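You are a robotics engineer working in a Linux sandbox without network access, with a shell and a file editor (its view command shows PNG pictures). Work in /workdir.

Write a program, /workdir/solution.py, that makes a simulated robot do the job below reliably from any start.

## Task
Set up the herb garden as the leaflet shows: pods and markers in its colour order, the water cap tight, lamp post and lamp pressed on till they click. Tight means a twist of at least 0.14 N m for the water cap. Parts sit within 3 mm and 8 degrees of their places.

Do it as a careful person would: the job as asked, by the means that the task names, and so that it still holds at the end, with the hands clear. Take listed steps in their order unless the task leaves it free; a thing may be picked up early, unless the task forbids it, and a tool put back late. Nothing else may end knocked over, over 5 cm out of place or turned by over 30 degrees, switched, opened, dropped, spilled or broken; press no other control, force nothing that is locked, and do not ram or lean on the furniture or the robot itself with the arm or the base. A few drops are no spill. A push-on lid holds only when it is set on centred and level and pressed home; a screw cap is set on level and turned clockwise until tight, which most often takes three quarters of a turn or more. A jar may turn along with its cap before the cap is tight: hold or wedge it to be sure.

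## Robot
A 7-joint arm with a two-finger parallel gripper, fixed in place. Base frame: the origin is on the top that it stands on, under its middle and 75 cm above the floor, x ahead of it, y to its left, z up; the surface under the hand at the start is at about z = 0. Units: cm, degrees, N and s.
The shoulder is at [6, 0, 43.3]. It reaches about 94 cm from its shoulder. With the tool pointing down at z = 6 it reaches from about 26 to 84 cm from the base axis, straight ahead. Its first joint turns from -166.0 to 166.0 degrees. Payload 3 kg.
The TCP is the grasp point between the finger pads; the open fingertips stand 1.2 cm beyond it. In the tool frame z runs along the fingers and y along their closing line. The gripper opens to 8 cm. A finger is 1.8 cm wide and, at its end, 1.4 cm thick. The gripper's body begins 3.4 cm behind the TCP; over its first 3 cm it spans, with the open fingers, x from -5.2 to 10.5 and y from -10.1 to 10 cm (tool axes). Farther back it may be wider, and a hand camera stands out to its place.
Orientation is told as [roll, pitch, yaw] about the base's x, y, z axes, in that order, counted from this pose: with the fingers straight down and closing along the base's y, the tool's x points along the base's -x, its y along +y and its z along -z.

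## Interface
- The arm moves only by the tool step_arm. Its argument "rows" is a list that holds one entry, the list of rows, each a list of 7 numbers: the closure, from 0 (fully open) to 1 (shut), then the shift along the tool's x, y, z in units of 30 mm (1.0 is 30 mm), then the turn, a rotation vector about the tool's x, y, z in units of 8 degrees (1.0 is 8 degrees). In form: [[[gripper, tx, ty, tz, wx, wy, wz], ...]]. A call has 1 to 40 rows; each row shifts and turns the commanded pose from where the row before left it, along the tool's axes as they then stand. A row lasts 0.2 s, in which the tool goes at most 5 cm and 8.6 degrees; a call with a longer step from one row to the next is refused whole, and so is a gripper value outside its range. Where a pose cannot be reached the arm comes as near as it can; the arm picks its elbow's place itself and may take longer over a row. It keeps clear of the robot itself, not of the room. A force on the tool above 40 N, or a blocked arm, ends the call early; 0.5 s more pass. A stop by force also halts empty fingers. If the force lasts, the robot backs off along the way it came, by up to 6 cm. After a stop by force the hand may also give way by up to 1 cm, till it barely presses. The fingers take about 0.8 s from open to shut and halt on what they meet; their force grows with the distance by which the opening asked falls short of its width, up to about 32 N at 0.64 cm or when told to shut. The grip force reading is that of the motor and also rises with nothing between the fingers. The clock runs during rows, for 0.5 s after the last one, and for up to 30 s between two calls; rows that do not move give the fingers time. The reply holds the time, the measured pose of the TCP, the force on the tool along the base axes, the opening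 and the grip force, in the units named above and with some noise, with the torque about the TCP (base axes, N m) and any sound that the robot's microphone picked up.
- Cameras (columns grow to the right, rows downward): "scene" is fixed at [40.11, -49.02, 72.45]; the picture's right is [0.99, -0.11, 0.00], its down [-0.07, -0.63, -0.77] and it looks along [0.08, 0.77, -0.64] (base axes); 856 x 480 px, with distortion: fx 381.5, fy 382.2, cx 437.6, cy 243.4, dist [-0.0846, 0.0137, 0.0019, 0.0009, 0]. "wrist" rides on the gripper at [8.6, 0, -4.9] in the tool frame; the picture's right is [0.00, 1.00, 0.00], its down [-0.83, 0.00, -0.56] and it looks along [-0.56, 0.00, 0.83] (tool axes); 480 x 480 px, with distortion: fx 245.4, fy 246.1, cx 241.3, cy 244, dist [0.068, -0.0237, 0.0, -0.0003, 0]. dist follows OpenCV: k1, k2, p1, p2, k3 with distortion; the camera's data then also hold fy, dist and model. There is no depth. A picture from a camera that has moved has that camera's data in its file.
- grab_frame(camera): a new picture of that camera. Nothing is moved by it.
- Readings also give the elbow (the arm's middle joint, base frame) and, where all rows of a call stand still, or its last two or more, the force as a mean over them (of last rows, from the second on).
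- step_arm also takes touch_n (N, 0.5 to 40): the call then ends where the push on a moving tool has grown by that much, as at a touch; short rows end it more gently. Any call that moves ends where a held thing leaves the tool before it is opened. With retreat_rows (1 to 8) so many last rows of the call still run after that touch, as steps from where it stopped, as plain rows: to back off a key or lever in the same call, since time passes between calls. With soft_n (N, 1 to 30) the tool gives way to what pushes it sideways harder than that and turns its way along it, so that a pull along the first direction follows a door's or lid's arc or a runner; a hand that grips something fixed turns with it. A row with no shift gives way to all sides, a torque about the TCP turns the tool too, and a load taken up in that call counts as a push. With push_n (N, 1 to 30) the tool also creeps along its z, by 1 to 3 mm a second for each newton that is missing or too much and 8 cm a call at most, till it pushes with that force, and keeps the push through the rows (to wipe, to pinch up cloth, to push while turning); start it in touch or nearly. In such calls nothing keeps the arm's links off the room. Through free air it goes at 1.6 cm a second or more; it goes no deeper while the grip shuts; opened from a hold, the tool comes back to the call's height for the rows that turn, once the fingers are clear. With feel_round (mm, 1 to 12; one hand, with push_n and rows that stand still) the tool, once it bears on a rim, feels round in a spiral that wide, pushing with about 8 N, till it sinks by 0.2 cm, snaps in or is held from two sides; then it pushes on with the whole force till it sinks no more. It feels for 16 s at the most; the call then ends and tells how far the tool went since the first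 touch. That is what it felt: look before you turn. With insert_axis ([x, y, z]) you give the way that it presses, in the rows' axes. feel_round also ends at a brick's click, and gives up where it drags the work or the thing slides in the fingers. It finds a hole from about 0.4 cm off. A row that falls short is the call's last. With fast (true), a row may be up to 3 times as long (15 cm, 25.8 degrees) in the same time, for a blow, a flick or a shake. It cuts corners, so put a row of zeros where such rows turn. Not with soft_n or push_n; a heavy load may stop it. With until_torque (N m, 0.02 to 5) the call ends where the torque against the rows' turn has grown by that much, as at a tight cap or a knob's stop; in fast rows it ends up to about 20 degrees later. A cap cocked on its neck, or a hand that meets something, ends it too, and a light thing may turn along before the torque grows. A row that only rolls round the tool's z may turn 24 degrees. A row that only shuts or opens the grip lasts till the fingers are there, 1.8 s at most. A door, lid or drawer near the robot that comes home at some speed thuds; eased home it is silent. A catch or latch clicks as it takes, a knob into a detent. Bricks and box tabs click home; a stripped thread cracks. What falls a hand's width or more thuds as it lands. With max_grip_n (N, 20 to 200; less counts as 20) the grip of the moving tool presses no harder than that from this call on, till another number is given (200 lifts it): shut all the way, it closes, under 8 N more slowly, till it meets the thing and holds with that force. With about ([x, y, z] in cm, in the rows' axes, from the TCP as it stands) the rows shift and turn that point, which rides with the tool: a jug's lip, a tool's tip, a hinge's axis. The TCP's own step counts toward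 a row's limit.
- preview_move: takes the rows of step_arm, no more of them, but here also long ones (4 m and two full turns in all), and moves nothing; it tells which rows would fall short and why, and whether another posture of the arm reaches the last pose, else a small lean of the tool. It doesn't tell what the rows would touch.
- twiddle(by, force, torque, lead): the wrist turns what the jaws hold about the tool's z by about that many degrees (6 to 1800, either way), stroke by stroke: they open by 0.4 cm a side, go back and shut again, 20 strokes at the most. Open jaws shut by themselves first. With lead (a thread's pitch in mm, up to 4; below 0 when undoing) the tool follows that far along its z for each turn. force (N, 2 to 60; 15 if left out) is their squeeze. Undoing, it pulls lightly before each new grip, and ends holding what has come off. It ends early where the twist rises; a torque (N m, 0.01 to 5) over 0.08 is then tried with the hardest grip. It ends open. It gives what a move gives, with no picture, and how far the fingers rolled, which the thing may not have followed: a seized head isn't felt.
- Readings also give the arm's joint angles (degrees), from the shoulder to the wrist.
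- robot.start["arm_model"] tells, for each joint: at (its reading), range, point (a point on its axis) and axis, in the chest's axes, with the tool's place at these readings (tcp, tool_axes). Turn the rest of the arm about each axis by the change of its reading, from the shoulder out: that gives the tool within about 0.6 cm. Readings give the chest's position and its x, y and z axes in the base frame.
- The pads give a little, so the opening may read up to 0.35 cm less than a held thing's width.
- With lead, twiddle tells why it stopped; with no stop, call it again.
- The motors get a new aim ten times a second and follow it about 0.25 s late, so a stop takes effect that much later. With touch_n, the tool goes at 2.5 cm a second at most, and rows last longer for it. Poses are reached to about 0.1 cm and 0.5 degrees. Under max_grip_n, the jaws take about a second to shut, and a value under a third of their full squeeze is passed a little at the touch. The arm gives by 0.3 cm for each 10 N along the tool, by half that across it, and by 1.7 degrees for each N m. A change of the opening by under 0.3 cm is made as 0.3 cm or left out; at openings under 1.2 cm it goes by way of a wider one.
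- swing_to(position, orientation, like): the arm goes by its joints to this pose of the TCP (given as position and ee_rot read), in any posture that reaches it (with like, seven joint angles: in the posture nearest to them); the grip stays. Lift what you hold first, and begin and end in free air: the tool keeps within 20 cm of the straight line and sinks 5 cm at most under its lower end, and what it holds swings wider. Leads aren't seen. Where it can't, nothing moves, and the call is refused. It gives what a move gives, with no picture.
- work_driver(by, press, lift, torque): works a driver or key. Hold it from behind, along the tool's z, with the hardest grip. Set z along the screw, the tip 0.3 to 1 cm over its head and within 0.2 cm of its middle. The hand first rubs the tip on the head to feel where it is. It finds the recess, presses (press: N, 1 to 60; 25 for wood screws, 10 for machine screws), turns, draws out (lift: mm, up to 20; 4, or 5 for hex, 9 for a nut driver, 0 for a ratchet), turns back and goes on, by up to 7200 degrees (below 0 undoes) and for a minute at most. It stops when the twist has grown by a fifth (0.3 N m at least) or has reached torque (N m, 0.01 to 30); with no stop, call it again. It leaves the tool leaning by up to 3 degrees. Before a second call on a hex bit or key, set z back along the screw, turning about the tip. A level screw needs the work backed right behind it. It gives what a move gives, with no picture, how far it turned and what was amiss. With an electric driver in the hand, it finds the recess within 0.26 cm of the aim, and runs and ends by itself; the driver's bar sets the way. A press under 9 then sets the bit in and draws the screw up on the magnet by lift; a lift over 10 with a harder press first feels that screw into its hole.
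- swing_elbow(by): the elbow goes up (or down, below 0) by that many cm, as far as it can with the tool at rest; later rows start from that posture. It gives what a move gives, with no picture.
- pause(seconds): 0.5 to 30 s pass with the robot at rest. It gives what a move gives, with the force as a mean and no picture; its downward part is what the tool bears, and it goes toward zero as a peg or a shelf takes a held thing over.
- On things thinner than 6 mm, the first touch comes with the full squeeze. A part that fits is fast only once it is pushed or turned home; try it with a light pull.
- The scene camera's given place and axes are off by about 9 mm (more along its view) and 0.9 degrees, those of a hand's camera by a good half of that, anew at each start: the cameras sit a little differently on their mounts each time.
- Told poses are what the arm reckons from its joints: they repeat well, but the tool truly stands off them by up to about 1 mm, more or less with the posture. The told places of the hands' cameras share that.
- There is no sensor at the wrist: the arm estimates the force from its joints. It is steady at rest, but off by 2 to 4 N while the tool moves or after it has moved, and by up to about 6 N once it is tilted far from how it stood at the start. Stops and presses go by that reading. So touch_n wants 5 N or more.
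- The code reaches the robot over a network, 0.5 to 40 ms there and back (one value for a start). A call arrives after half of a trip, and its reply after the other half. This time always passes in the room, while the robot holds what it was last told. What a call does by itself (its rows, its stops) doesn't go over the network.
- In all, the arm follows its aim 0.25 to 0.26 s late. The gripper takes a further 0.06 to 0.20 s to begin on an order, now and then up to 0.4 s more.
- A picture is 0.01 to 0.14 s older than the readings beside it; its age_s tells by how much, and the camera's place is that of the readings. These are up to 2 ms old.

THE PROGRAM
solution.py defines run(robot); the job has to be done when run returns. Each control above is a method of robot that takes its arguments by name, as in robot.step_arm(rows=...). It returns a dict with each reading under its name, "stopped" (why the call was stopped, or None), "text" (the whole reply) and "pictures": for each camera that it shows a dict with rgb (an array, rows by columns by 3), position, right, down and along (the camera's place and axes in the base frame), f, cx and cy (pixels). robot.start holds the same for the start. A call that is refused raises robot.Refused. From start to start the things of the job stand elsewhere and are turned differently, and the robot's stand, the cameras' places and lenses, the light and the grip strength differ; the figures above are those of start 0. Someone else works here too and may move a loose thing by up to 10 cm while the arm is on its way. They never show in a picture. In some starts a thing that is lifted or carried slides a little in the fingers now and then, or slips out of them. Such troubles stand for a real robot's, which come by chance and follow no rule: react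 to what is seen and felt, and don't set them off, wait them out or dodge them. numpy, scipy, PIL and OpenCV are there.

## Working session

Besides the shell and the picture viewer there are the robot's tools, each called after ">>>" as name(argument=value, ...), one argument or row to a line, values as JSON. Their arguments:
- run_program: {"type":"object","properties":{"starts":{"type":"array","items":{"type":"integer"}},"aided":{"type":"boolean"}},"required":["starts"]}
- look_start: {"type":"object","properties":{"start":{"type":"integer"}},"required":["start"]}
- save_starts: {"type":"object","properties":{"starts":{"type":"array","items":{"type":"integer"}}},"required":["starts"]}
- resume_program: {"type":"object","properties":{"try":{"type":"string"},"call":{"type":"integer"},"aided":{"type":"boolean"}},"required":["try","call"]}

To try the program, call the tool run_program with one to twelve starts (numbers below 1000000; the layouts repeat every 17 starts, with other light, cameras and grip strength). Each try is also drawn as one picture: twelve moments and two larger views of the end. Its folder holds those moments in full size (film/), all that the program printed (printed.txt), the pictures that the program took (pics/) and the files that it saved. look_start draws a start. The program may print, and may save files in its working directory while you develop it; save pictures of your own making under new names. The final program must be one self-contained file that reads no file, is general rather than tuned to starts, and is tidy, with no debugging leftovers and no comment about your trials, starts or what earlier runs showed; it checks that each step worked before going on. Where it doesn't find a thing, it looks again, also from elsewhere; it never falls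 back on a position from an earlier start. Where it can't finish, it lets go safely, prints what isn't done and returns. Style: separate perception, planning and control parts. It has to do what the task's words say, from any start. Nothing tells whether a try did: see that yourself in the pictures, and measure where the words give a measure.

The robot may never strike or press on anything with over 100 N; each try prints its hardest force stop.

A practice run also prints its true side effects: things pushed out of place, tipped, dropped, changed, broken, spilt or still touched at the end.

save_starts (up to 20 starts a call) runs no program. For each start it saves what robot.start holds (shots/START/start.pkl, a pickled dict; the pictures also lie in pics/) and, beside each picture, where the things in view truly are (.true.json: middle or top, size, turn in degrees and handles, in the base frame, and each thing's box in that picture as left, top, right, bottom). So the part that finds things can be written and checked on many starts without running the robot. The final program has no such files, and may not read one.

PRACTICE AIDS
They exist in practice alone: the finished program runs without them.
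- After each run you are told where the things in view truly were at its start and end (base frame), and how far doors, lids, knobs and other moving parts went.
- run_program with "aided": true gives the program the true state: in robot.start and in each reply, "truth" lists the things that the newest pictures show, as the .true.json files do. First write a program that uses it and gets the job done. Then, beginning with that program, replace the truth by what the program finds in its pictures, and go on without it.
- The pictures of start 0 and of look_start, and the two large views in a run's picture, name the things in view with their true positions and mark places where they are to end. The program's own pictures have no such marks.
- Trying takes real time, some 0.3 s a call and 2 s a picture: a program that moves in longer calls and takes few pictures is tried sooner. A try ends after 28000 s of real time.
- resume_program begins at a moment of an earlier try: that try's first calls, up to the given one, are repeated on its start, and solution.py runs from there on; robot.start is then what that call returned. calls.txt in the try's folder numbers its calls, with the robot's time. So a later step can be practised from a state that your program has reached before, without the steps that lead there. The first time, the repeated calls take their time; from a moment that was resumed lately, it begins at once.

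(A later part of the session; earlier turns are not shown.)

View /workdir/tmp/m.png

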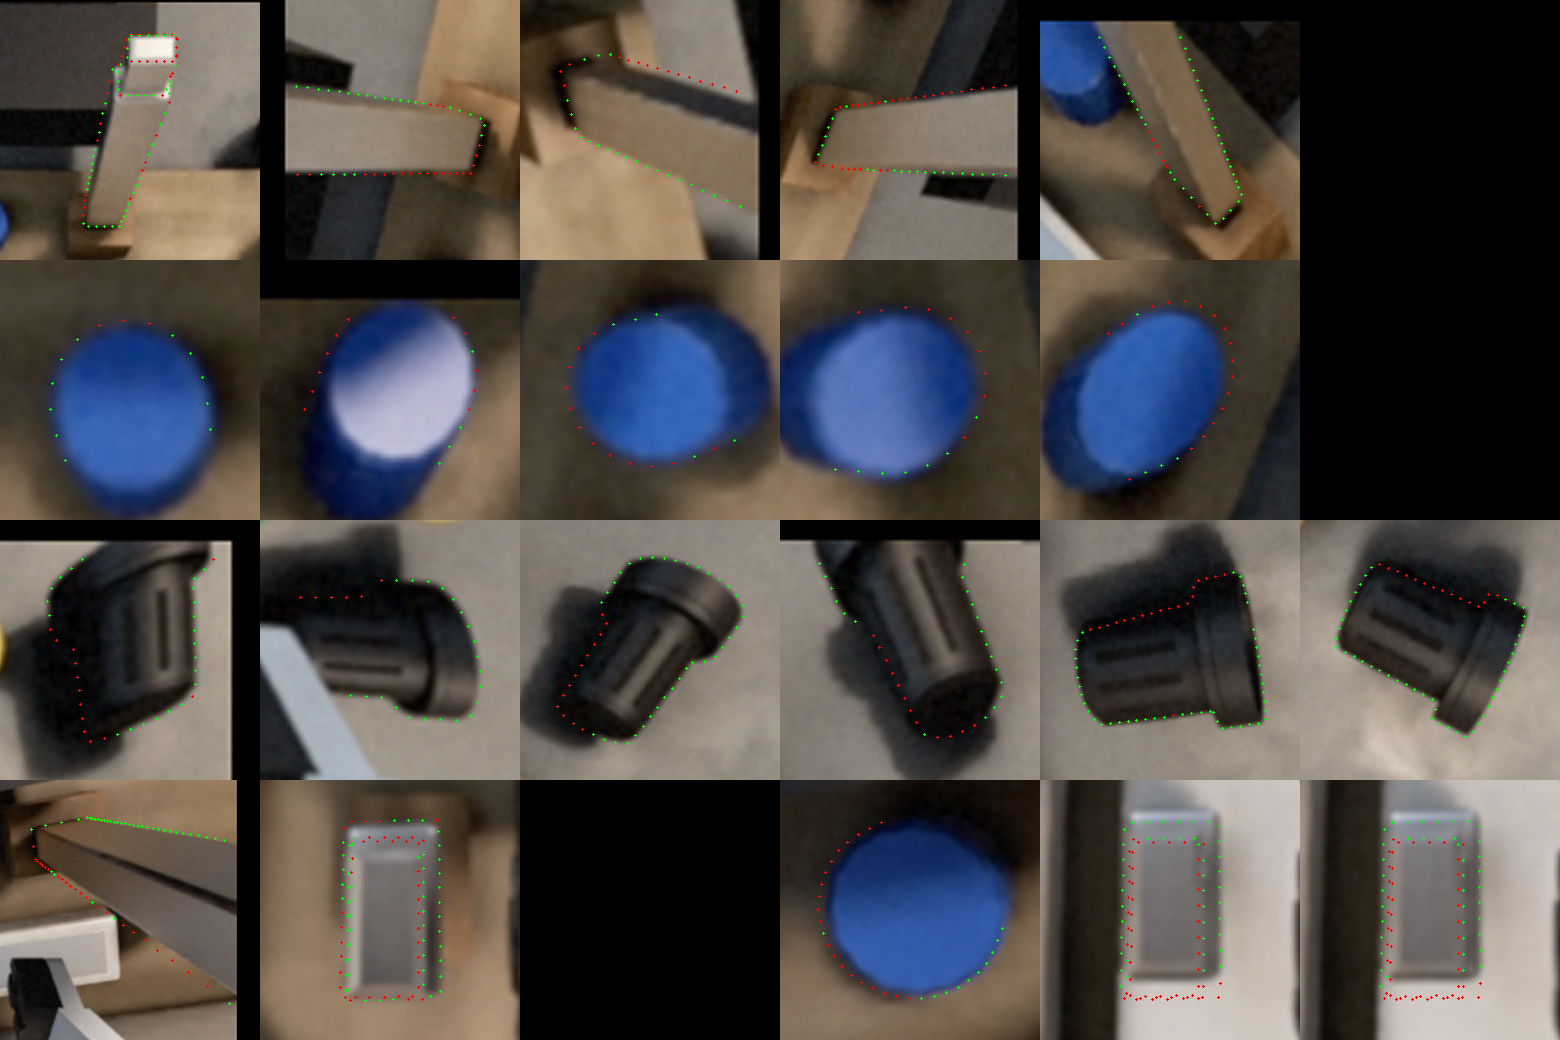

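```bash
cd /workdir; ls -la . src ex; wc -l src/*.py dev_*.py ex/t.py
```

```text
.:
total 164
drwxr-xr-x 10 agent agent  4096 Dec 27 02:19 .
drwxr-xr-x 22 root  root   4096 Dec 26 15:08 ..
drwxr-xr-x  2 agent agent  4096 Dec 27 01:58 __pycache__
-rwxr-xr-x  1 agent agent   280 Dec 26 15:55 build.sh
-rw-r--r--  1 agent agent  2310 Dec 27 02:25 data.py
-rw-r--r--  1 agent agent  2055 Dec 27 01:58 dev_run.py
-rw-r--r--  1 agent agent  1767 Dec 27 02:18 dev_world.py
drwxr-xr-x  2 agent agent  4096 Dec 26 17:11 ex
-rw-r--r--  1 agent agent  1153 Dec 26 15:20 ex2.py
-rw-r--r--  1 agent agent  1908 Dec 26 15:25 ex3.py
-rw-r--r--  1 agent agent   865 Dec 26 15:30 ex4.py
-rw-r--r--  1 agent agent  1240 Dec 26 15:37 ex5.py
-rw-r--r--  1 agent agent  2592 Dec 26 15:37 ex_base.py
-rw-r--r--  1 agent agent  3491 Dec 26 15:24 fit0.py
-rw-r--r--  1 agent agent  2130 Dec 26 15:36 kin.py
-rw-r--r--  1 agent agent   228 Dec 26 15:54 lib.py
-rw-r--r--  1 agent agent   975 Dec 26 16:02 lm.py
-rw-r--r--  1 agent agent  1312 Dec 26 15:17 mont.py
-rw-r--r--  1 agent agent  2453 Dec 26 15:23 olib.py
drwxr-xr-x  2 agent agent  4096 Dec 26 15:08 pics
drwxr-xr-x 36 agent agent  4096 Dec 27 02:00 runs
drwxr-xr-x 19 agent agent  4096 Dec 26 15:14 shots
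-rwxr-xr-x  1 agent agent   238 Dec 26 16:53 show.sh
-rw-r--r--  1 agent agent 46685 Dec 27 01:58 solution.py
drwxr-xr-x  2 agent agent  4096 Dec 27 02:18 src
drwxr-xr-x  3 agent agent  4096 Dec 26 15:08 start0
-rwxr-xr-x  1 agent agent   144 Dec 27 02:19 sv.sh
drwxr-xr-x  2 agent agent  4096 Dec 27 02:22 tmp

ex:
total 16
drwxr-xr-x  2 agent agent 4096 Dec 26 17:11 .
drwxr-xr-x 10 agent agent 4096 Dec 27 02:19 ..
-rw-r--r--  1 agent agent  966 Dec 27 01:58 a.py
-rw-r--r--  1 agent agent 2784 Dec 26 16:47 t.py

src:
total 88
drwxr-xr-x  2 agent agent  4096 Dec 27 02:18 .
drwxr-xr-x 10 agent agent  4096 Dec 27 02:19 ..
-rw-r--r--  1 agent agent   514 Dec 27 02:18 00_head.py
-rw-r--r--  1 agent agent  8492 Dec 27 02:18 10_geometry.py
-rw-r--r--  1 agent agent  6358 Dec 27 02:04 20_robot_model.py
-rw-r--r--  1 agent agent  8071 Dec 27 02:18 30_kit.py
-rw-r--r--  1 agent agent 22673 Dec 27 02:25 40_perception.py
-rw-r--r--  1 agent agent 18020 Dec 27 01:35 50_planning.py
-rw-r--r--  1 agent agent  3732 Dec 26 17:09 60_control.py
   14 src/00_head.py
  206 src/10_geometry.py
  133 src/20_robot_model.py
  165 src/30_kit.py
  415 src/40_perception.py
  394 src/50_planning.py
   94 src/60_control.py
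   34 dev_run.py
   25 dev_world.py
   48 ex/t.py
 1528 total
```

```bash
cd /workdir; cat src/00_head.py src/10_geometry.py src/20_robot_model.py
```

```text
"""Sets up the herb garden: net pots, pods, domes, markers, float gauge, water cap, lamp post, lamp.

Parts of this file: geometry, the robot's model, the kit's model, perception, planning, control, the job.
Lengths are in cm and angles in degrees; poses are in the robot's base frame unless said otherwise.
"""
import functools
import itertools
from dataclasses import dataclass, field, replace

import cv2
import numpy as np
from scipy.optimize import least_squares
from scipy.spatial.transform import Rotation


# ======================================================================================
# Geometry
# ======================================================================================

X, Y, Z = np.eye(3)


def unit(v):
    v = np.asarray(v, float)
    return v / np.maximum(np.linalg.norm(v, axis=-1, keepdims=True), 1e-12)


def about(axis, degrees):
    """Rotation matrices about the coordinate axis 0, 1 or 2."""
    a = np.radians(np.asarray(degrees, float))
    i, j = (axis + 1) % 3, (axis + 2) % 3
    R = np.zeros(a.shape + (3, 3))
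    R[..., axis, axis] = 1
    R[..., i, i] = R[..., j, j] = np.cos(a)
    R[..., j, i] = np.sin(a)
    R[..., i, j] = -np.sin(a)
    return R


def turn(vector):
    """Rotation matrix of a rotation vector in degrees."""
    return Rotation.from_rotvec(np.radians(vector)).as_matrix()


def turn_of(R):
    return np.degrees(Rotation.from_matrix(R).as_rotvec())


def angle_between(a, b):
    return np.degrees(np.arccos(np.clip(np.dot(unit(a), unit(b)), -1, 1)))


def turn_onto(a, b):
    """The shortest rotation that takes the direction a to the direction b."""
    axis = np.cross(a, b)
    if np.linalg.norm(axis) < 1e-9:
        axis = np.cross(a, X if abs(unit(a)[0]) < 0.9 else Y)
    return turn(unit(axis) * angle_between(a, b))


class Pose:
    def __init__(self, p=(0, 0, 0), R=None):
        self.p = np.array(p, float)
        self.R = np.eye(3) if R is None else np.array(R, float)

    def __mul__(self, other):
        return Pose(self.p + self.R @ other.p, self.R @ other.R)

    def __call__(self, points):
        return np.asarray(points, float) @ self.R.T + self.p

    def inv(self):
        return Pose(-self.R.T @ self.p, self.R.T)

    def moved(self, shift):
        return Pose(self.p + shift, self.R)

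    def turned(self, R, centre=None):
        centre = self.p if centre is None else centre
        return Pose(centre + R @ (self.p - centre), R @ self.R)

    def toward(self, other, share):
        return Pose(self.p + share * (other.p - self.p), turn(share * turn_of(other.R @ self.R.T)) @ self.R)

    def gap_to(self, other):
        return np.linalg.norm(other.p - self.p), np.linalg.norm(turn_of(self.R.T @ other.R))


@dataclass
class Solid:
    """A box, or a cylinder round its z, with half sizes and rounded edges."""
    pose: Pose
    half: np.ndarray
    round: bool = False
    fillet: float = 0.0

    def placed(self, pose):
        return Solid(pose * self.pose, self.half, self.round, self.fillet)

    def skin(self, step):
        hx, hy, hz = self.half
        if self.round:
            return self.pose(lathe_skin([(0, -hz), (hx, -hz), (hx, hz), (0, hz)], step))
        return self.pose(loft_skin([(-hx, hx, -hy, hy, -hz), (-hx, hx, -hy, hy, hz)], step))


def box(x0, x1, y0, y1, z0, z1, fillet=0.0):
    low, high = np.array([x0, y0, z0], float), np.array([x1, y1, z1], float)
    return Solid(Pose((low + high) / 2), (high - low) / 2, False, fillet)


def cylinder(radius, z0, z1, x=0.0, y=0.0):
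    return Solid(Pose((x, y, (z0 + z1) / 2)), np.array([radius, radius, (z1 - z0) / 2]), True)


def spaced(a, b, step):
    a, b = np.asarray(a, float), np.asarray(b, float)
    return np.linspace(a, b, int(np.ceil(np.max(np.abs(b - a)) / step - 1e-9)) + 1)


def loft_skin(sections, step):
    """Surface points of a body given by rectangles (x0, x1, y0, y1, z)."""
    layers = np.vstack([spaced(a, b, step) for a, b in zip(sections, sections[1:])])
    points = []
    for k, (x0, x1, y0, y1, z) in enumerate(layers):
        grid = np.stack(np.meshgrid(spaced(x0, x1, step), spaced(y0, y1, step), [z]), -1)[:, :, 0]
        if 0 < k < len(layers) - 1:
            grid = np.vstack([grid[0], grid[-1], grid[1:-1, 0], grid[1:-1, -1]])
        points.append(grid.reshape(-1, 3))
    return np.vstack(points)


def ring(radius, z, count):
    a = np.arange(count) * 2 * np.pi / count
    return np.c_[radius * np.cos(a), radius * np.sin(a), np.full(count, float(z))]


def lathe_skin(profile, step):
    """Surface points of a body turned from a profile of (radius, z)."""
    line = np.vstack([spaced(a, b, step) for a, b in zip(profile, profile[1:])])
    return np.vstack([ring(r, z, int(np.ceil(2 * np.pi * r / step)) + 1) for r, z in line])


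class Cloud:
    """Surface points in small bunches, so that far bunches can be skipped."""

    def __init__(self, points, cell=2.6):
        keys = np.unique(np.floor(points / cell), axis=0, return_inverse=True)[1].ravel()
        bunches = [points[keys == k] for k in range(keys.max() + 1)]
        size = 24
        bunches = [np.resize(b[i:i + size], (size, 3)) for b in bunches for i in range(0, len(b), size)]
        self.points = np.array(bunches)
        self.centres = (self.points.min(1) + self.points.max(1)) / 2
        self.radii = np.linalg.norm(self.points - self.centres[:, None], axis=2).max(1)
        self.middle = self.centres.mean(0)
        self.reach = (np.linalg.norm(self.centres - self.middle, axis=1) + self.radii).max()


class Obstacles:
    """Signed distances to a set of solids."""

    def __init__(self, solids):
        self.p = np.array([s.pose.p for s in solids]).reshape(-1, 3)
        self.R = np.array([s.pose.R for s in solids]).reshape(-1, 3, 3)
        self.fillet = np.array([s.fillet for s in solids], float)
        self.half = np.array([s.half for s in solids]).reshape(-1, 3) - self.fillet[:, None]
        self.round = np.array([s.round for s in solids], bool)

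    def distance_to(self, index, points):
        """Distances of points[i, j] from the solid index[i]."""
        local = np.abs((points - self.p[index, None]) @ self.R[index])
        rounds = self.round[index]
        local[rounds, :, 0] = np.hypot(local[rounds, :, 0], local[rounds, :, 1])
        local[rounds, :, 1] = 0
        local -= self.half[index, None]
        x, y, z = local[..., 0], local[..., 1], local[..., 2]
        outside = np.sqrt(np.maximum(x, 0) ** 2 + np.maximum(y, 0) ** 2 + np.maximum(z, 0) ** 2)
        return outside + np.minimum(np.maximum(np.maximum(x, y), z), 0) - self.fillet[index, None]

    def distances(self, points):
        """Distances (solids by points)."""
        return self.distance_to(np.arange(len(self.p)), np.reshape(points, (1, -1, 3)))

    def distance(self, points):
        points = np.asarray(points, float)
        return self.distances(points).min(0, initial=99.0).reshape(points.shape[:-1])

    def entry(self, eye, points, grow=0.0):
        """Where the rays from the eye through the points enter each solid (1 is at the point); infinite if they miss."""
        start, step = (eye - self.p)[:, None] @ self.R, (points - eye) @ self.R + 1e-9
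        half = (self.half + self.fillet[:, None] + grow)[:, None]
        ends = (-half - start) / step, (half - start) / step
        near, far = np.minimum(*ends), np.maximum(*ends)
        o, d, radius = start[self.round, :, :2], step[self.round, :, :2], half[self.round, :, 0]
        a, b = (d * d).sum(2), (o * d).sum(2)
        root = np.sqrt(np.maximum(b * b - a * ((o * o).sum(2) - radius ** 2), 0))
        near[self.round, :, 0], far[self.round, :, 0] = (-b - root) / a, (-b + root) / a
        near = np.maximum(np.maximum(near[..., 0], near[..., 1]), np.maximum(near[..., 2], 0))
        return np.where(near < np.minimum(np.minimum(far[..., 0], far[..., 1]), far[..., 2]), near, np.inf)

    def clearance(self, cloud, p, R, cap):
        """The least distance of a cloud at each of the poses (p, R); at most cap."""
        least = np.full(len(p), float(cap))
        for start in range(0, len(p), 64):
            pp, RR = p[start:start + 64], R[start:start + 64]
            solid, pose = np.nonzero(self.distances(pp + RR @ cloud.middle) < cloud.reach + cap)
            RT = RR.transpose(0, 2, 1)
            rough = self.distance_to(solid, (cloud.centres @ RT + pp[:, None])[pose])
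            np.minimum.at(least, start + pose, (rough + cloud.radii).min(1, initial=cap))
            pair, bunch = np.nonzero((rough - cloud.radii < least[start + pose, None])
                                     & (least[start + pose, None] > 0))
            solid, pose = solid[pair], pose[pair]
            fine = self.distance_to(solid, cloud.points[bunch] @ RT[pose] + pp[pose, None])
            np.minimum.at(least, start + pose, fine.min(1, initial=cap))
        return least


def stacked(poses):
    return np.array([t.p for t in poses]).reshape(-1, 3), np.array([t.R for t in poses]).reshape(-1, 3, 3)


# ======================================================================================
# The robot's model: kinematics and shape
# ======================================================================================

DOWN = np.diag([-1.0, 1.0, -1.0])           # the tool's axes at orientation [0, 0, 0]
SHOULDER = np.array([6.0, 0.0, 43.3])
UPPER_ARM = np.array([8.25, 0.0, 31.6])
FOREARM = np.array([-8.25, 0.0, 38.4])
WRIST = np.array([-8.8, 0.0, 20.7])
JOINT_RANGE = np.array([[-164, 164], [-99, 99], [-164, 164], [6, 174], [-164, 164], [-33, 179], [-209, 119.0]])
CAMERA = Pose((8.6, 0, -4.9), np.array([[0, 1, 0], [-0.826, 0, -0.5636], [-0.5636, 0, 0.826]]).T)
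PAD_MIDDLE, PAD_HALF, TIP = 0.4, 0.8, 1.2   # along the tool's z
FULL_OPENING = 8.0
STAND = [box(-22, 14.7, -13.1, 21.8, 6.6, 10.0), cylinder(10, 0, 7, 4, 0), box(-10, 7, -10, 10, 10, 14),
         cylinder(7.1, 10, 50, 6, 0), cylinder(3.6, 10, 120, -18.5, 14.5)]

FOREARM_BALLS = np.array([[0, 0, -33, 7], [0, 0, -26, 6.5], [0, 0, -20, 6.3], [0, 4, -16, 5.5],
                          [0, 8, -11, 4.5], [0, 8, -5, 4.7], [0, 7, 0, 5.5]])
WRIST_BALLS = np.array([[0, -1, 0, 5.8], [-4.4, 0, 0, 5.5], [-8.8, 0, -3.5, 5.3]])
# Points of the hand (tool frame), and how far the arm's own control keeps them from its first axis.
KEPT_OFF = np.array([[8.7, 0, -5.9, 11.9], [-4.1, 0, -6.2, 10.95], [0, 7.5, -6.5, 11.5], [0, -7.5, -6.5, 11.5],
                     [0, 0, -6.5, 11.5], [0, 0, -13, 12.5], [0, -6, -12.5, 11.5]])


def link_frames(q):
    """The links' axes, the elbow, the wrist and the TCP at the joint angles q (rows of seven)."""
    q = np.asarray(q, float)
    R = [about(2, q[..., 0])]
    for k in range(1, 7):
        R.append(R[-1] @ about(1 if k % 2 else 2, q[..., k]))
    elbow = SHOULDER + R[2] @ UPPER_ARM
    wrist = elbow + R[3] @ FOREARM
    return R, elbow, wrist, wrist + R[5] @ WRIST


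def tool_at(q):
    R, _, _, tcp = link_frames(q)
    return Pose(tcp, R[6])


def solve_postures(p, R, step):
    """The joint angles that reach the poses (p, R), sampled along the last joint; and the pose of each."""
    samples = np.arange(JOINT_RANGE[6, 0] + 1, JOINT_RANGE[6, 1], step)
    index, q7 = np.repeat(np.arange(len(p)), len(samples)), np.tile(samples, len(p))
    R6 = R[index] @ about(2, -q7)
    reach = p[index] - R6 @ WRIST - SHOULDER
    a, b = np.linalg.norm(UPPER_ARM), np.linalg.norm(FOREARM)
    bend = ((reach ** 2).sum(1) - a * a - b * b) / (2 * a * b)
    q4 = np.degrees(np.arccos(np.clip(bend, -1, 1)) + np.arctan2(UPPER_ARM[0], UPPER_ARM[2])
                    - np.arctan2(FOREARM[0], FOREARM[2]))
    in4 = UPPER_ARM @ about(1, q4) + FOREARM
    in6 = np.einsum('nij,ni->nj', R6, reach)
    slant = in4[:, 2] / np.hypot(in6[:, 0], in6[:, 2])
    solvable = (abs(bend) < 1) & (abs(slant) < 1)
    index, q4, q7, R6, reach, in4, in6, slant = (v[solvable] for v in (index, q4, q7, R6, reach, in4, in6, slant))
    found = []
    for flip in (1, -1):
        q6 = np.degrees(flip * np.arccos(slant) - np.arctan2(in6[:, 0], in6[:, 2]))
        q6 = (q6 + 107) % 360 - 107
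        R5 = R6 @ about(1, -q6)
        in5 = np.einsum('nij,ni->nj', R5, reach) * np.sign(in4[:, :1])
        q5 = np.degrees(np.arctan2(-in5[:, 1], in5[:, 0]))
        R3 = R5 @ about(2, -q5) @ about(1, -q4)
        for lean in (1, -1):
            q1 = np.degrees(np.arctan2(lean * R3[:, 1, 2], lean * R3[:, 0, 2]))
            q2 = lean * np.degrees(np.arccos(np.clip(R3[:, 2, 2], -1, 1)))
            q3 = np.degrees(np.arctan2(lean * R3[:, 2, 1], -lean * R3[:, 2, 0]))
            found.append(np.c_[q1, q2, q3, q4, q5, q6, q7])
    found = np.vstack(found)
    inside = joint_room(found) > 0
    return found[inside], np.tile(index, 4)[inside]


def postures(tool, step=4.0):
    return solve_postures(tool.p[None], tool.R[None], step)[0]


def family_of(q):
    """0 for the usual wrist, 1 or 2 for one that is turned over either way, -1 for one near the singularity between."""
    roll, bend = q[..., 4], q[..., 5]
    usual = abs(roll) < 62 + 1.3 * np.clip(bend, 0, 45)
    return np.where(usual, 0, np.where(roll > 122, 1, np.where(roll < -122, 2, -1)))


def joint_room(q):
    return np.minimum(q - JOINT_RANGE[:, 0], JOINT_RANGE[:, 1] - q).min(-1)


def arm_balls(q):
    """Centres (postures by balls) and radii of balls that enclose the forearm and the wrist."""
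    R, _, wrist, _ = link_frames(q)
    centres = [balls[:, :3] @ R[k].transpose(0, 2, 1) + wrist[:, None]
               for k, balls in ((4, FOREARM_BALLS), (5, WRIST_BALLS))]
    return np.concatenate(centres, 1), np.r_[FOREARM_BALLS[:, 3], WRIST_BALLS[:, 3]]


def off_axis(points):
    return np.hypot(points[..., 0] - SHOULDER[0], points[..., 1] - SHOULDER[1])


def body_room(p, R):
    """How much nearer to the robot's body the hand may come at the poses (p, R)."""
    return (off_axis(KEPT_OFF[:, :3] @ R.transpose(0, 2, 1) + p[:, None]) - KEPT_OFF[:, 3]).min(1)


def hand_skin(step):
    camera = Solid(Pose((8.65, 0, -5.95), CAMERA.R), np.array([1.35, 1.35, 1.35]))
    stalk = Solid(Pose((4.9, 0, -7.7), about(1, -22)), np.array([2.7, 0.6, 0.6]))
    return np.vstack([
        loft_skin([(-1.9, 1.9, -9.5, 9.5, -3.4), (-2.15, 2.15, -10.1, 10.1, -5), (-2.8, 2.8, -10.3, 10.1, -10.3)], step),
        box(-5.2, -2.5, -1.5, 1.5, -8.0, -4.5).skin(step), camera.skin(step), stalk.skin(step),
        lathe_skin([(3.2, -9), (3.2, -10), (4.4, -11.2), (4.4, -15.5)], step),
        lathe_skin([(4.8, -16), (5.0, -22)], 2 * step),
        box(-3.2, 3.2, -9.3, -3, -15, -10.5).skin(1.5 * step), box(-1, 1, 4, 10, -11.8, -10).skin(step)])


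def finger_skin(opening, step=0.3):
    y = opening / 2
    finger = loft_skin([(-0.9, 0.9, y, y + 1.4, TIP), (-0.9, 0.9, y, y + 1.4, -0.5),
                        (-1.05, 1.05, y + 0.7, y + 2.5, -2.2), (-1.2, 1.2, y + 1.0, y + 2.5, -3.4)], step)
    return np.vstack([finger, finger * [1, -1, 1]])


def hand_solids(opening):
    """What of the hand stands in the camera's way."""
    y = opening / 2
    finger = [(-0.9, 0.9, y, y + 1.4, -0.9, TIP), (-1.05, 1.05, y + 0.3, y + 2.0, -1.9, -0.5), (-1.2, 1.2, y + 0.7, y + 2.5, -3.4, -1.6)]
    return [box(x0, x1, *sorted((side * y0, side * y1)), z0, z1) for x0, x1, y0, y1, z0, z1 in finger
            for side in (1, -1)] + [box(-2.1, 2.1, -10, 10, -10, -3.3)]


HAND = Cloud(hand_skin(0.55))
```

```bash
cd /workdir; cat src/30_kit.py
```

```text
# ======================================================================================
# The kit's model. A part's frame has its origin under its middle, z up and y along the trough.
# ======================================================================================

@dataclass
class Body:
    """A convex piece of a thing as the camera sees it: sections (radius, z) or (half x, half y, z)."""
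    sections: list
    tint: str = ''              # none: the part's own colour
    weight: float = 1.0         # how much its outline counts
    at: tuple = (0, 0, 0)

    def __post_init__(self):
        table = np.array(self.sections, float)
        self.corners = self.at + np.vstack([
            ring(s[0], s[1], 48) if len(s) == 2 else s * np.array([[1, 1, 1], [-1, 1, 1], [-1, -1, 1], [1, -1, 1]])
            for s in table])
        low, high = self.corners.min(0), self.corners.max(0)
        self.solid = Solid(Pose((low + high) / 2), (high - low) / 2, table.shape[1] == 2)


class Looks:
    """How a thing looks: its bodies, of which the first is the most telling."""

    def __init__(self, bodies, colour=''):
        self.bodies = [replace(b, tint=b.tint or colour) for b in bodies]
        self.tint, self.anchor = self.bodies[0].tint, bodies[0].solid.pose.p
        self.corners = np.vstack([b.corners[::max(len(b.corners) // 16, 1)] for b in bodies])
        self.solids = Obstacles([b.solid for b in bodies])
        self.opaque = np.array([b.tint not in ('hole', 'glass') for b in self.bodies])

    def shows(self, k, eye, points):
        """Which points of a body's outline the other bodies neither hide nor blend with."""
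        others = self.opaque & (np.arange(len(self.bodies)) != k)
        if not others.any():
            return np.ones(len(points), bool)
        alike = np.array([b.tint == self.bodies[k].tint != 'any' for b in self.bodies])
        entry = self.solids.entry(eye, points, -0.03)
        return (entry[others] > 1).all(0) & np.isinf(entry[others & alike]).all(0)


@dataclass(eq=False)
class Kind:
    name: str
    solids: list
    holds: list                 # the solids that the pads may press on
    bodies: list
    tilts: list                 # the ways in which it can rest on a top, as rotation vectors
    holder: float = 0.0         # how deep it stands in the holder that it comes in
    skews: tuple = (0,)         # angles between the closing line and the faces' normal
    across: tuple = (0, 90)     # closing lines, counted from the part's y
    pitches: tuple = tuple(range(-90, 91, 5))
    spare: float = 0.7          # room between each open pad and the part

    def __post_init__(self):
        self.round = all(s.round for s in self.solids)
        self.height = max(s.pose.p[2] + s.half[2] for s in self.solids)
        self.cloud = Cloud(np.vstack([s.skin(0.5) for s in self.solids]))


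@functools.lru_cache(None)
def looks_of(kind, colour):
    return Looks(kind.bodies, colour)


POT = Kind('net pot', [cylinder(1.9, 0, 4.4), cylinder(2.6, 4.4, 5.8)], [1],
           [Body([(2.6, 4.4), (2.6, 5.8)], 'black'), Body([(1.75, 0), (1.95, 4.4)], 'black', 0.7)],
           [0 * Y, 83 * Y, 180 * Y])
POD = Kind('pod', [cylinder(1.65, 0, 6.8)], [0],
           [Body([(1.65, 3.2), (1.65, 6.8)]), Body([(1.6, 0), (1.6, 3.2)], 'black', 0.2)],
           [0 * Y, 90 * Y, 180 * Y])
DOME = Kind('dome', [cylinder(2.2, 0, 4.4)], [0],
            [Body([(2.15, 4.15), (1.95, 4.4)], 'glass'), Body([(2.2, 0), (2.15, 4.15), (1.95, 4.4)], 'glass', 0.5)],
            [0 * Y, 90 * Y, 180 * Y])
MARKER = Kind('marker', [box(-0.22, 0.22, -0.65, 0.65, 0, 1.7), box(-0.3, 0.3, -1.8, 1.8, 1.7, 4.0)], [1],
              [Body([(0.3, 1.8, 1.7), (0.3, 1.8, 4.0)]), Body([(0.22, 0.65, 0), (0.22, 0.65, 1.7)], weight=0.3)],
              [90 * Y], holder=1.5, skews=(0, -28, -24, -20, 20, 24, 28), pitches=tuple(range(-44, 61, 4)), spare=0.4)
GAUGE = Kind('float gauge', [cylinder(0.6, 0, 10)], [0], [Body([(0.55, 0), (0.55, 10)], 'orange')], [90 * Y], holder=2.4)
CAP = Kind('water cap', [cylinder(1.8, 0, 1.9)], [0], [Body([(1.8, 0), (1.8, 1.9)], 'blue')], [0 * Y, 90 * Y, 180 * Y])
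POST = Kind('lamp post', [box(-0.75, 0.75, -1.25, 1.25, 0, 14.9), box(-0.5, 0.5, -1.0, 1.0, 14.9, 16.8)], [0],
            [Body([(0.45, 0.95, 16.7), (0.45, 0.95, 16.8)], 'white'), Body([(0.5, 1.0, 14.9), (0.5, 1.0, 16.7)], 'any'),
             Body([(0.75, 1.25, 2.9), (0.75, 1.25, 14.9)], 'any'), Body([(0.5, 1.0, 0), (0.5, 1.0, 2.9)], 'any', 0.5)],
            [90 * Y, 90 * X], holder=2.4, pitches=tuple(range(-90, 91, 10)))
LAMP = Kind('lamp', [box(-2, 2, -14, 14, 0, 1.4), box(-2, 2, -2.45, 2.45, 0, 2.7)], [1],
            [Body([(2, 14, 0), (2, 14, 1.4)], 'white'), Body([(2, 2.45, 1.4), (2, 2.45, 2.7)], 'any', 0.6)],
            [0 * Y, 180 * Y, 90 * Y], pitches=tuple(range(-30, 46, 3)))
COLOURS = ('green', 'red', 'yellow', 'purple')

# The trough's frame has its origin in the middle of its top.
TROUGH_HEIGHT = 7.6
HOLE_RADIUS = 2.02
HOLES = [np.array([-0.2, 14.8 - 7.2 * k, 0]) for k in range(4)]
SLOTS = [hole - 4.7 * X for hole in HOLES]
SOCKET = np.array([4.6, 4.0, 0])
GAUGE_HOLE = np.array([4.0, -14.5, 0])
NECK = np.array([-2.4, -14.5, 1.3])
TROUGH_SOLIDS = [box(-6.5, 6.5, -19, 19, -TROUGH_HEIGHT, 0, fillet=0.4), cylinder(1.4, 0, NECK[2], *NECK[:2])]
TROUGH_LOOKS = Looks([Body([(HOLE_RADIUS, 0)], at=hole) for hole in HOLES] + [Body([(0.27, 0.715, 0)], at=slot) for slot in SLOTS]
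                     + [Body([(0.61, 1.1, 0)], at=SOCKET), Body([(0.62, 0)], at=GAUGE_HOLE), Body([(0.98, 0)], at=NECK)], 'hole')

# The board under the trough and the leaflet that leans behind it, in the trough's frame.
BOARD_TOP = 1.2
BOARD = box(-23.2, 28.8, -38, 38, -TROUGH_HEIGHT - BOARD_TOP, -TROUGH_HEIGHT)
LEAFLET_FACE = Pose((8.8, 0, -TROUGH_HEIGHT), about(1, 36))
LEAFLET = box(-0.5, 4, -21.3, 21.3, 0, 33).placed(LEAFLET_FACE)
AREA = np.array([[-2.0, 60.0], [-33.0, 68.0]])      # where things are looked for
ROOM = [box(-60, 90, -120, 120, -5, 0), box(64, 90, -120, 120, 0, 150), box(-10, 26, -90, -34.5, 0, 25)]


@dataclass(eq=False)
class Part:
    kind: Kind
    pose: Pose
    colour: str = ''
    depth: float = 0.0          # how deep it stands in a holder or in its place
    placed: bool = False

    @property
    def looks(self):
        return looks_of(self.kind, self.colour)

    @property
    def middle(self):
        return self.pose(self.kind.height / 2 * Z)

    @property
    def upright(self):
        return self.pose.R[2, 2] > 0.9

    def solids(self):
        return [s.placed(self.pose) for s in self.kind.solids]

    def holder(self):
        """The block in which it stands at first."""
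        half_x, half_y = {MARKER: (1.5, 2.5), GAUGE: (1.7, 1.7), POST: (1.8, 2.3)}[self.kind]
        return box(-half_x, half_x, -half_y, half_y, -0.2, self.depth).placed(self.pose)

    def __str__(self):
        return f'{self.colour} {self.kind.name}'.strip()


@dataclass
class Scene:
    """All that is known of the room."""
    trough: Pose = None
    holders: list = field(default_factory=list)
    parts: list = field(default_factory=list)

    def fixed(self):
        kit = [s.placed(self.trough) for s in TROUGH_SOLIDS + [BOARD, LEAFLET]] if self.trough else []
        return STAND + ROOM + kit + self.holders

    def obstacles(self, without=None):
        return Obstacles(self.fixed() + [s for part in self.parts if part is not without for s in part.solids()])

    def levels(self, xy, margin):
        """The heights of table, board and trough, and which of the places lie on each, give or take the margin."""
        points = np.c_[xy, np.full(len(xy), BOARD_TOP - 0.01)]
        on_board = abs(self.trough.inv()(points) - BOARD.pose.p)[:, :2] - BOARD.half[:2]
        on_trough = abs(self.trough.inv()(points))[:, :2] - TROUGH_SOLIDS[0].half[:2]
        on_board, on_trough = on_board.max(1), on_trough.max(1)
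        return [(0.0, on_board > -margin), (BOARD_TOP, (on_board < margin) & (on_trough > -margin)),
                (BOARD_TOP + TROUGH_HEIGHT, on_trough < margin)]
```

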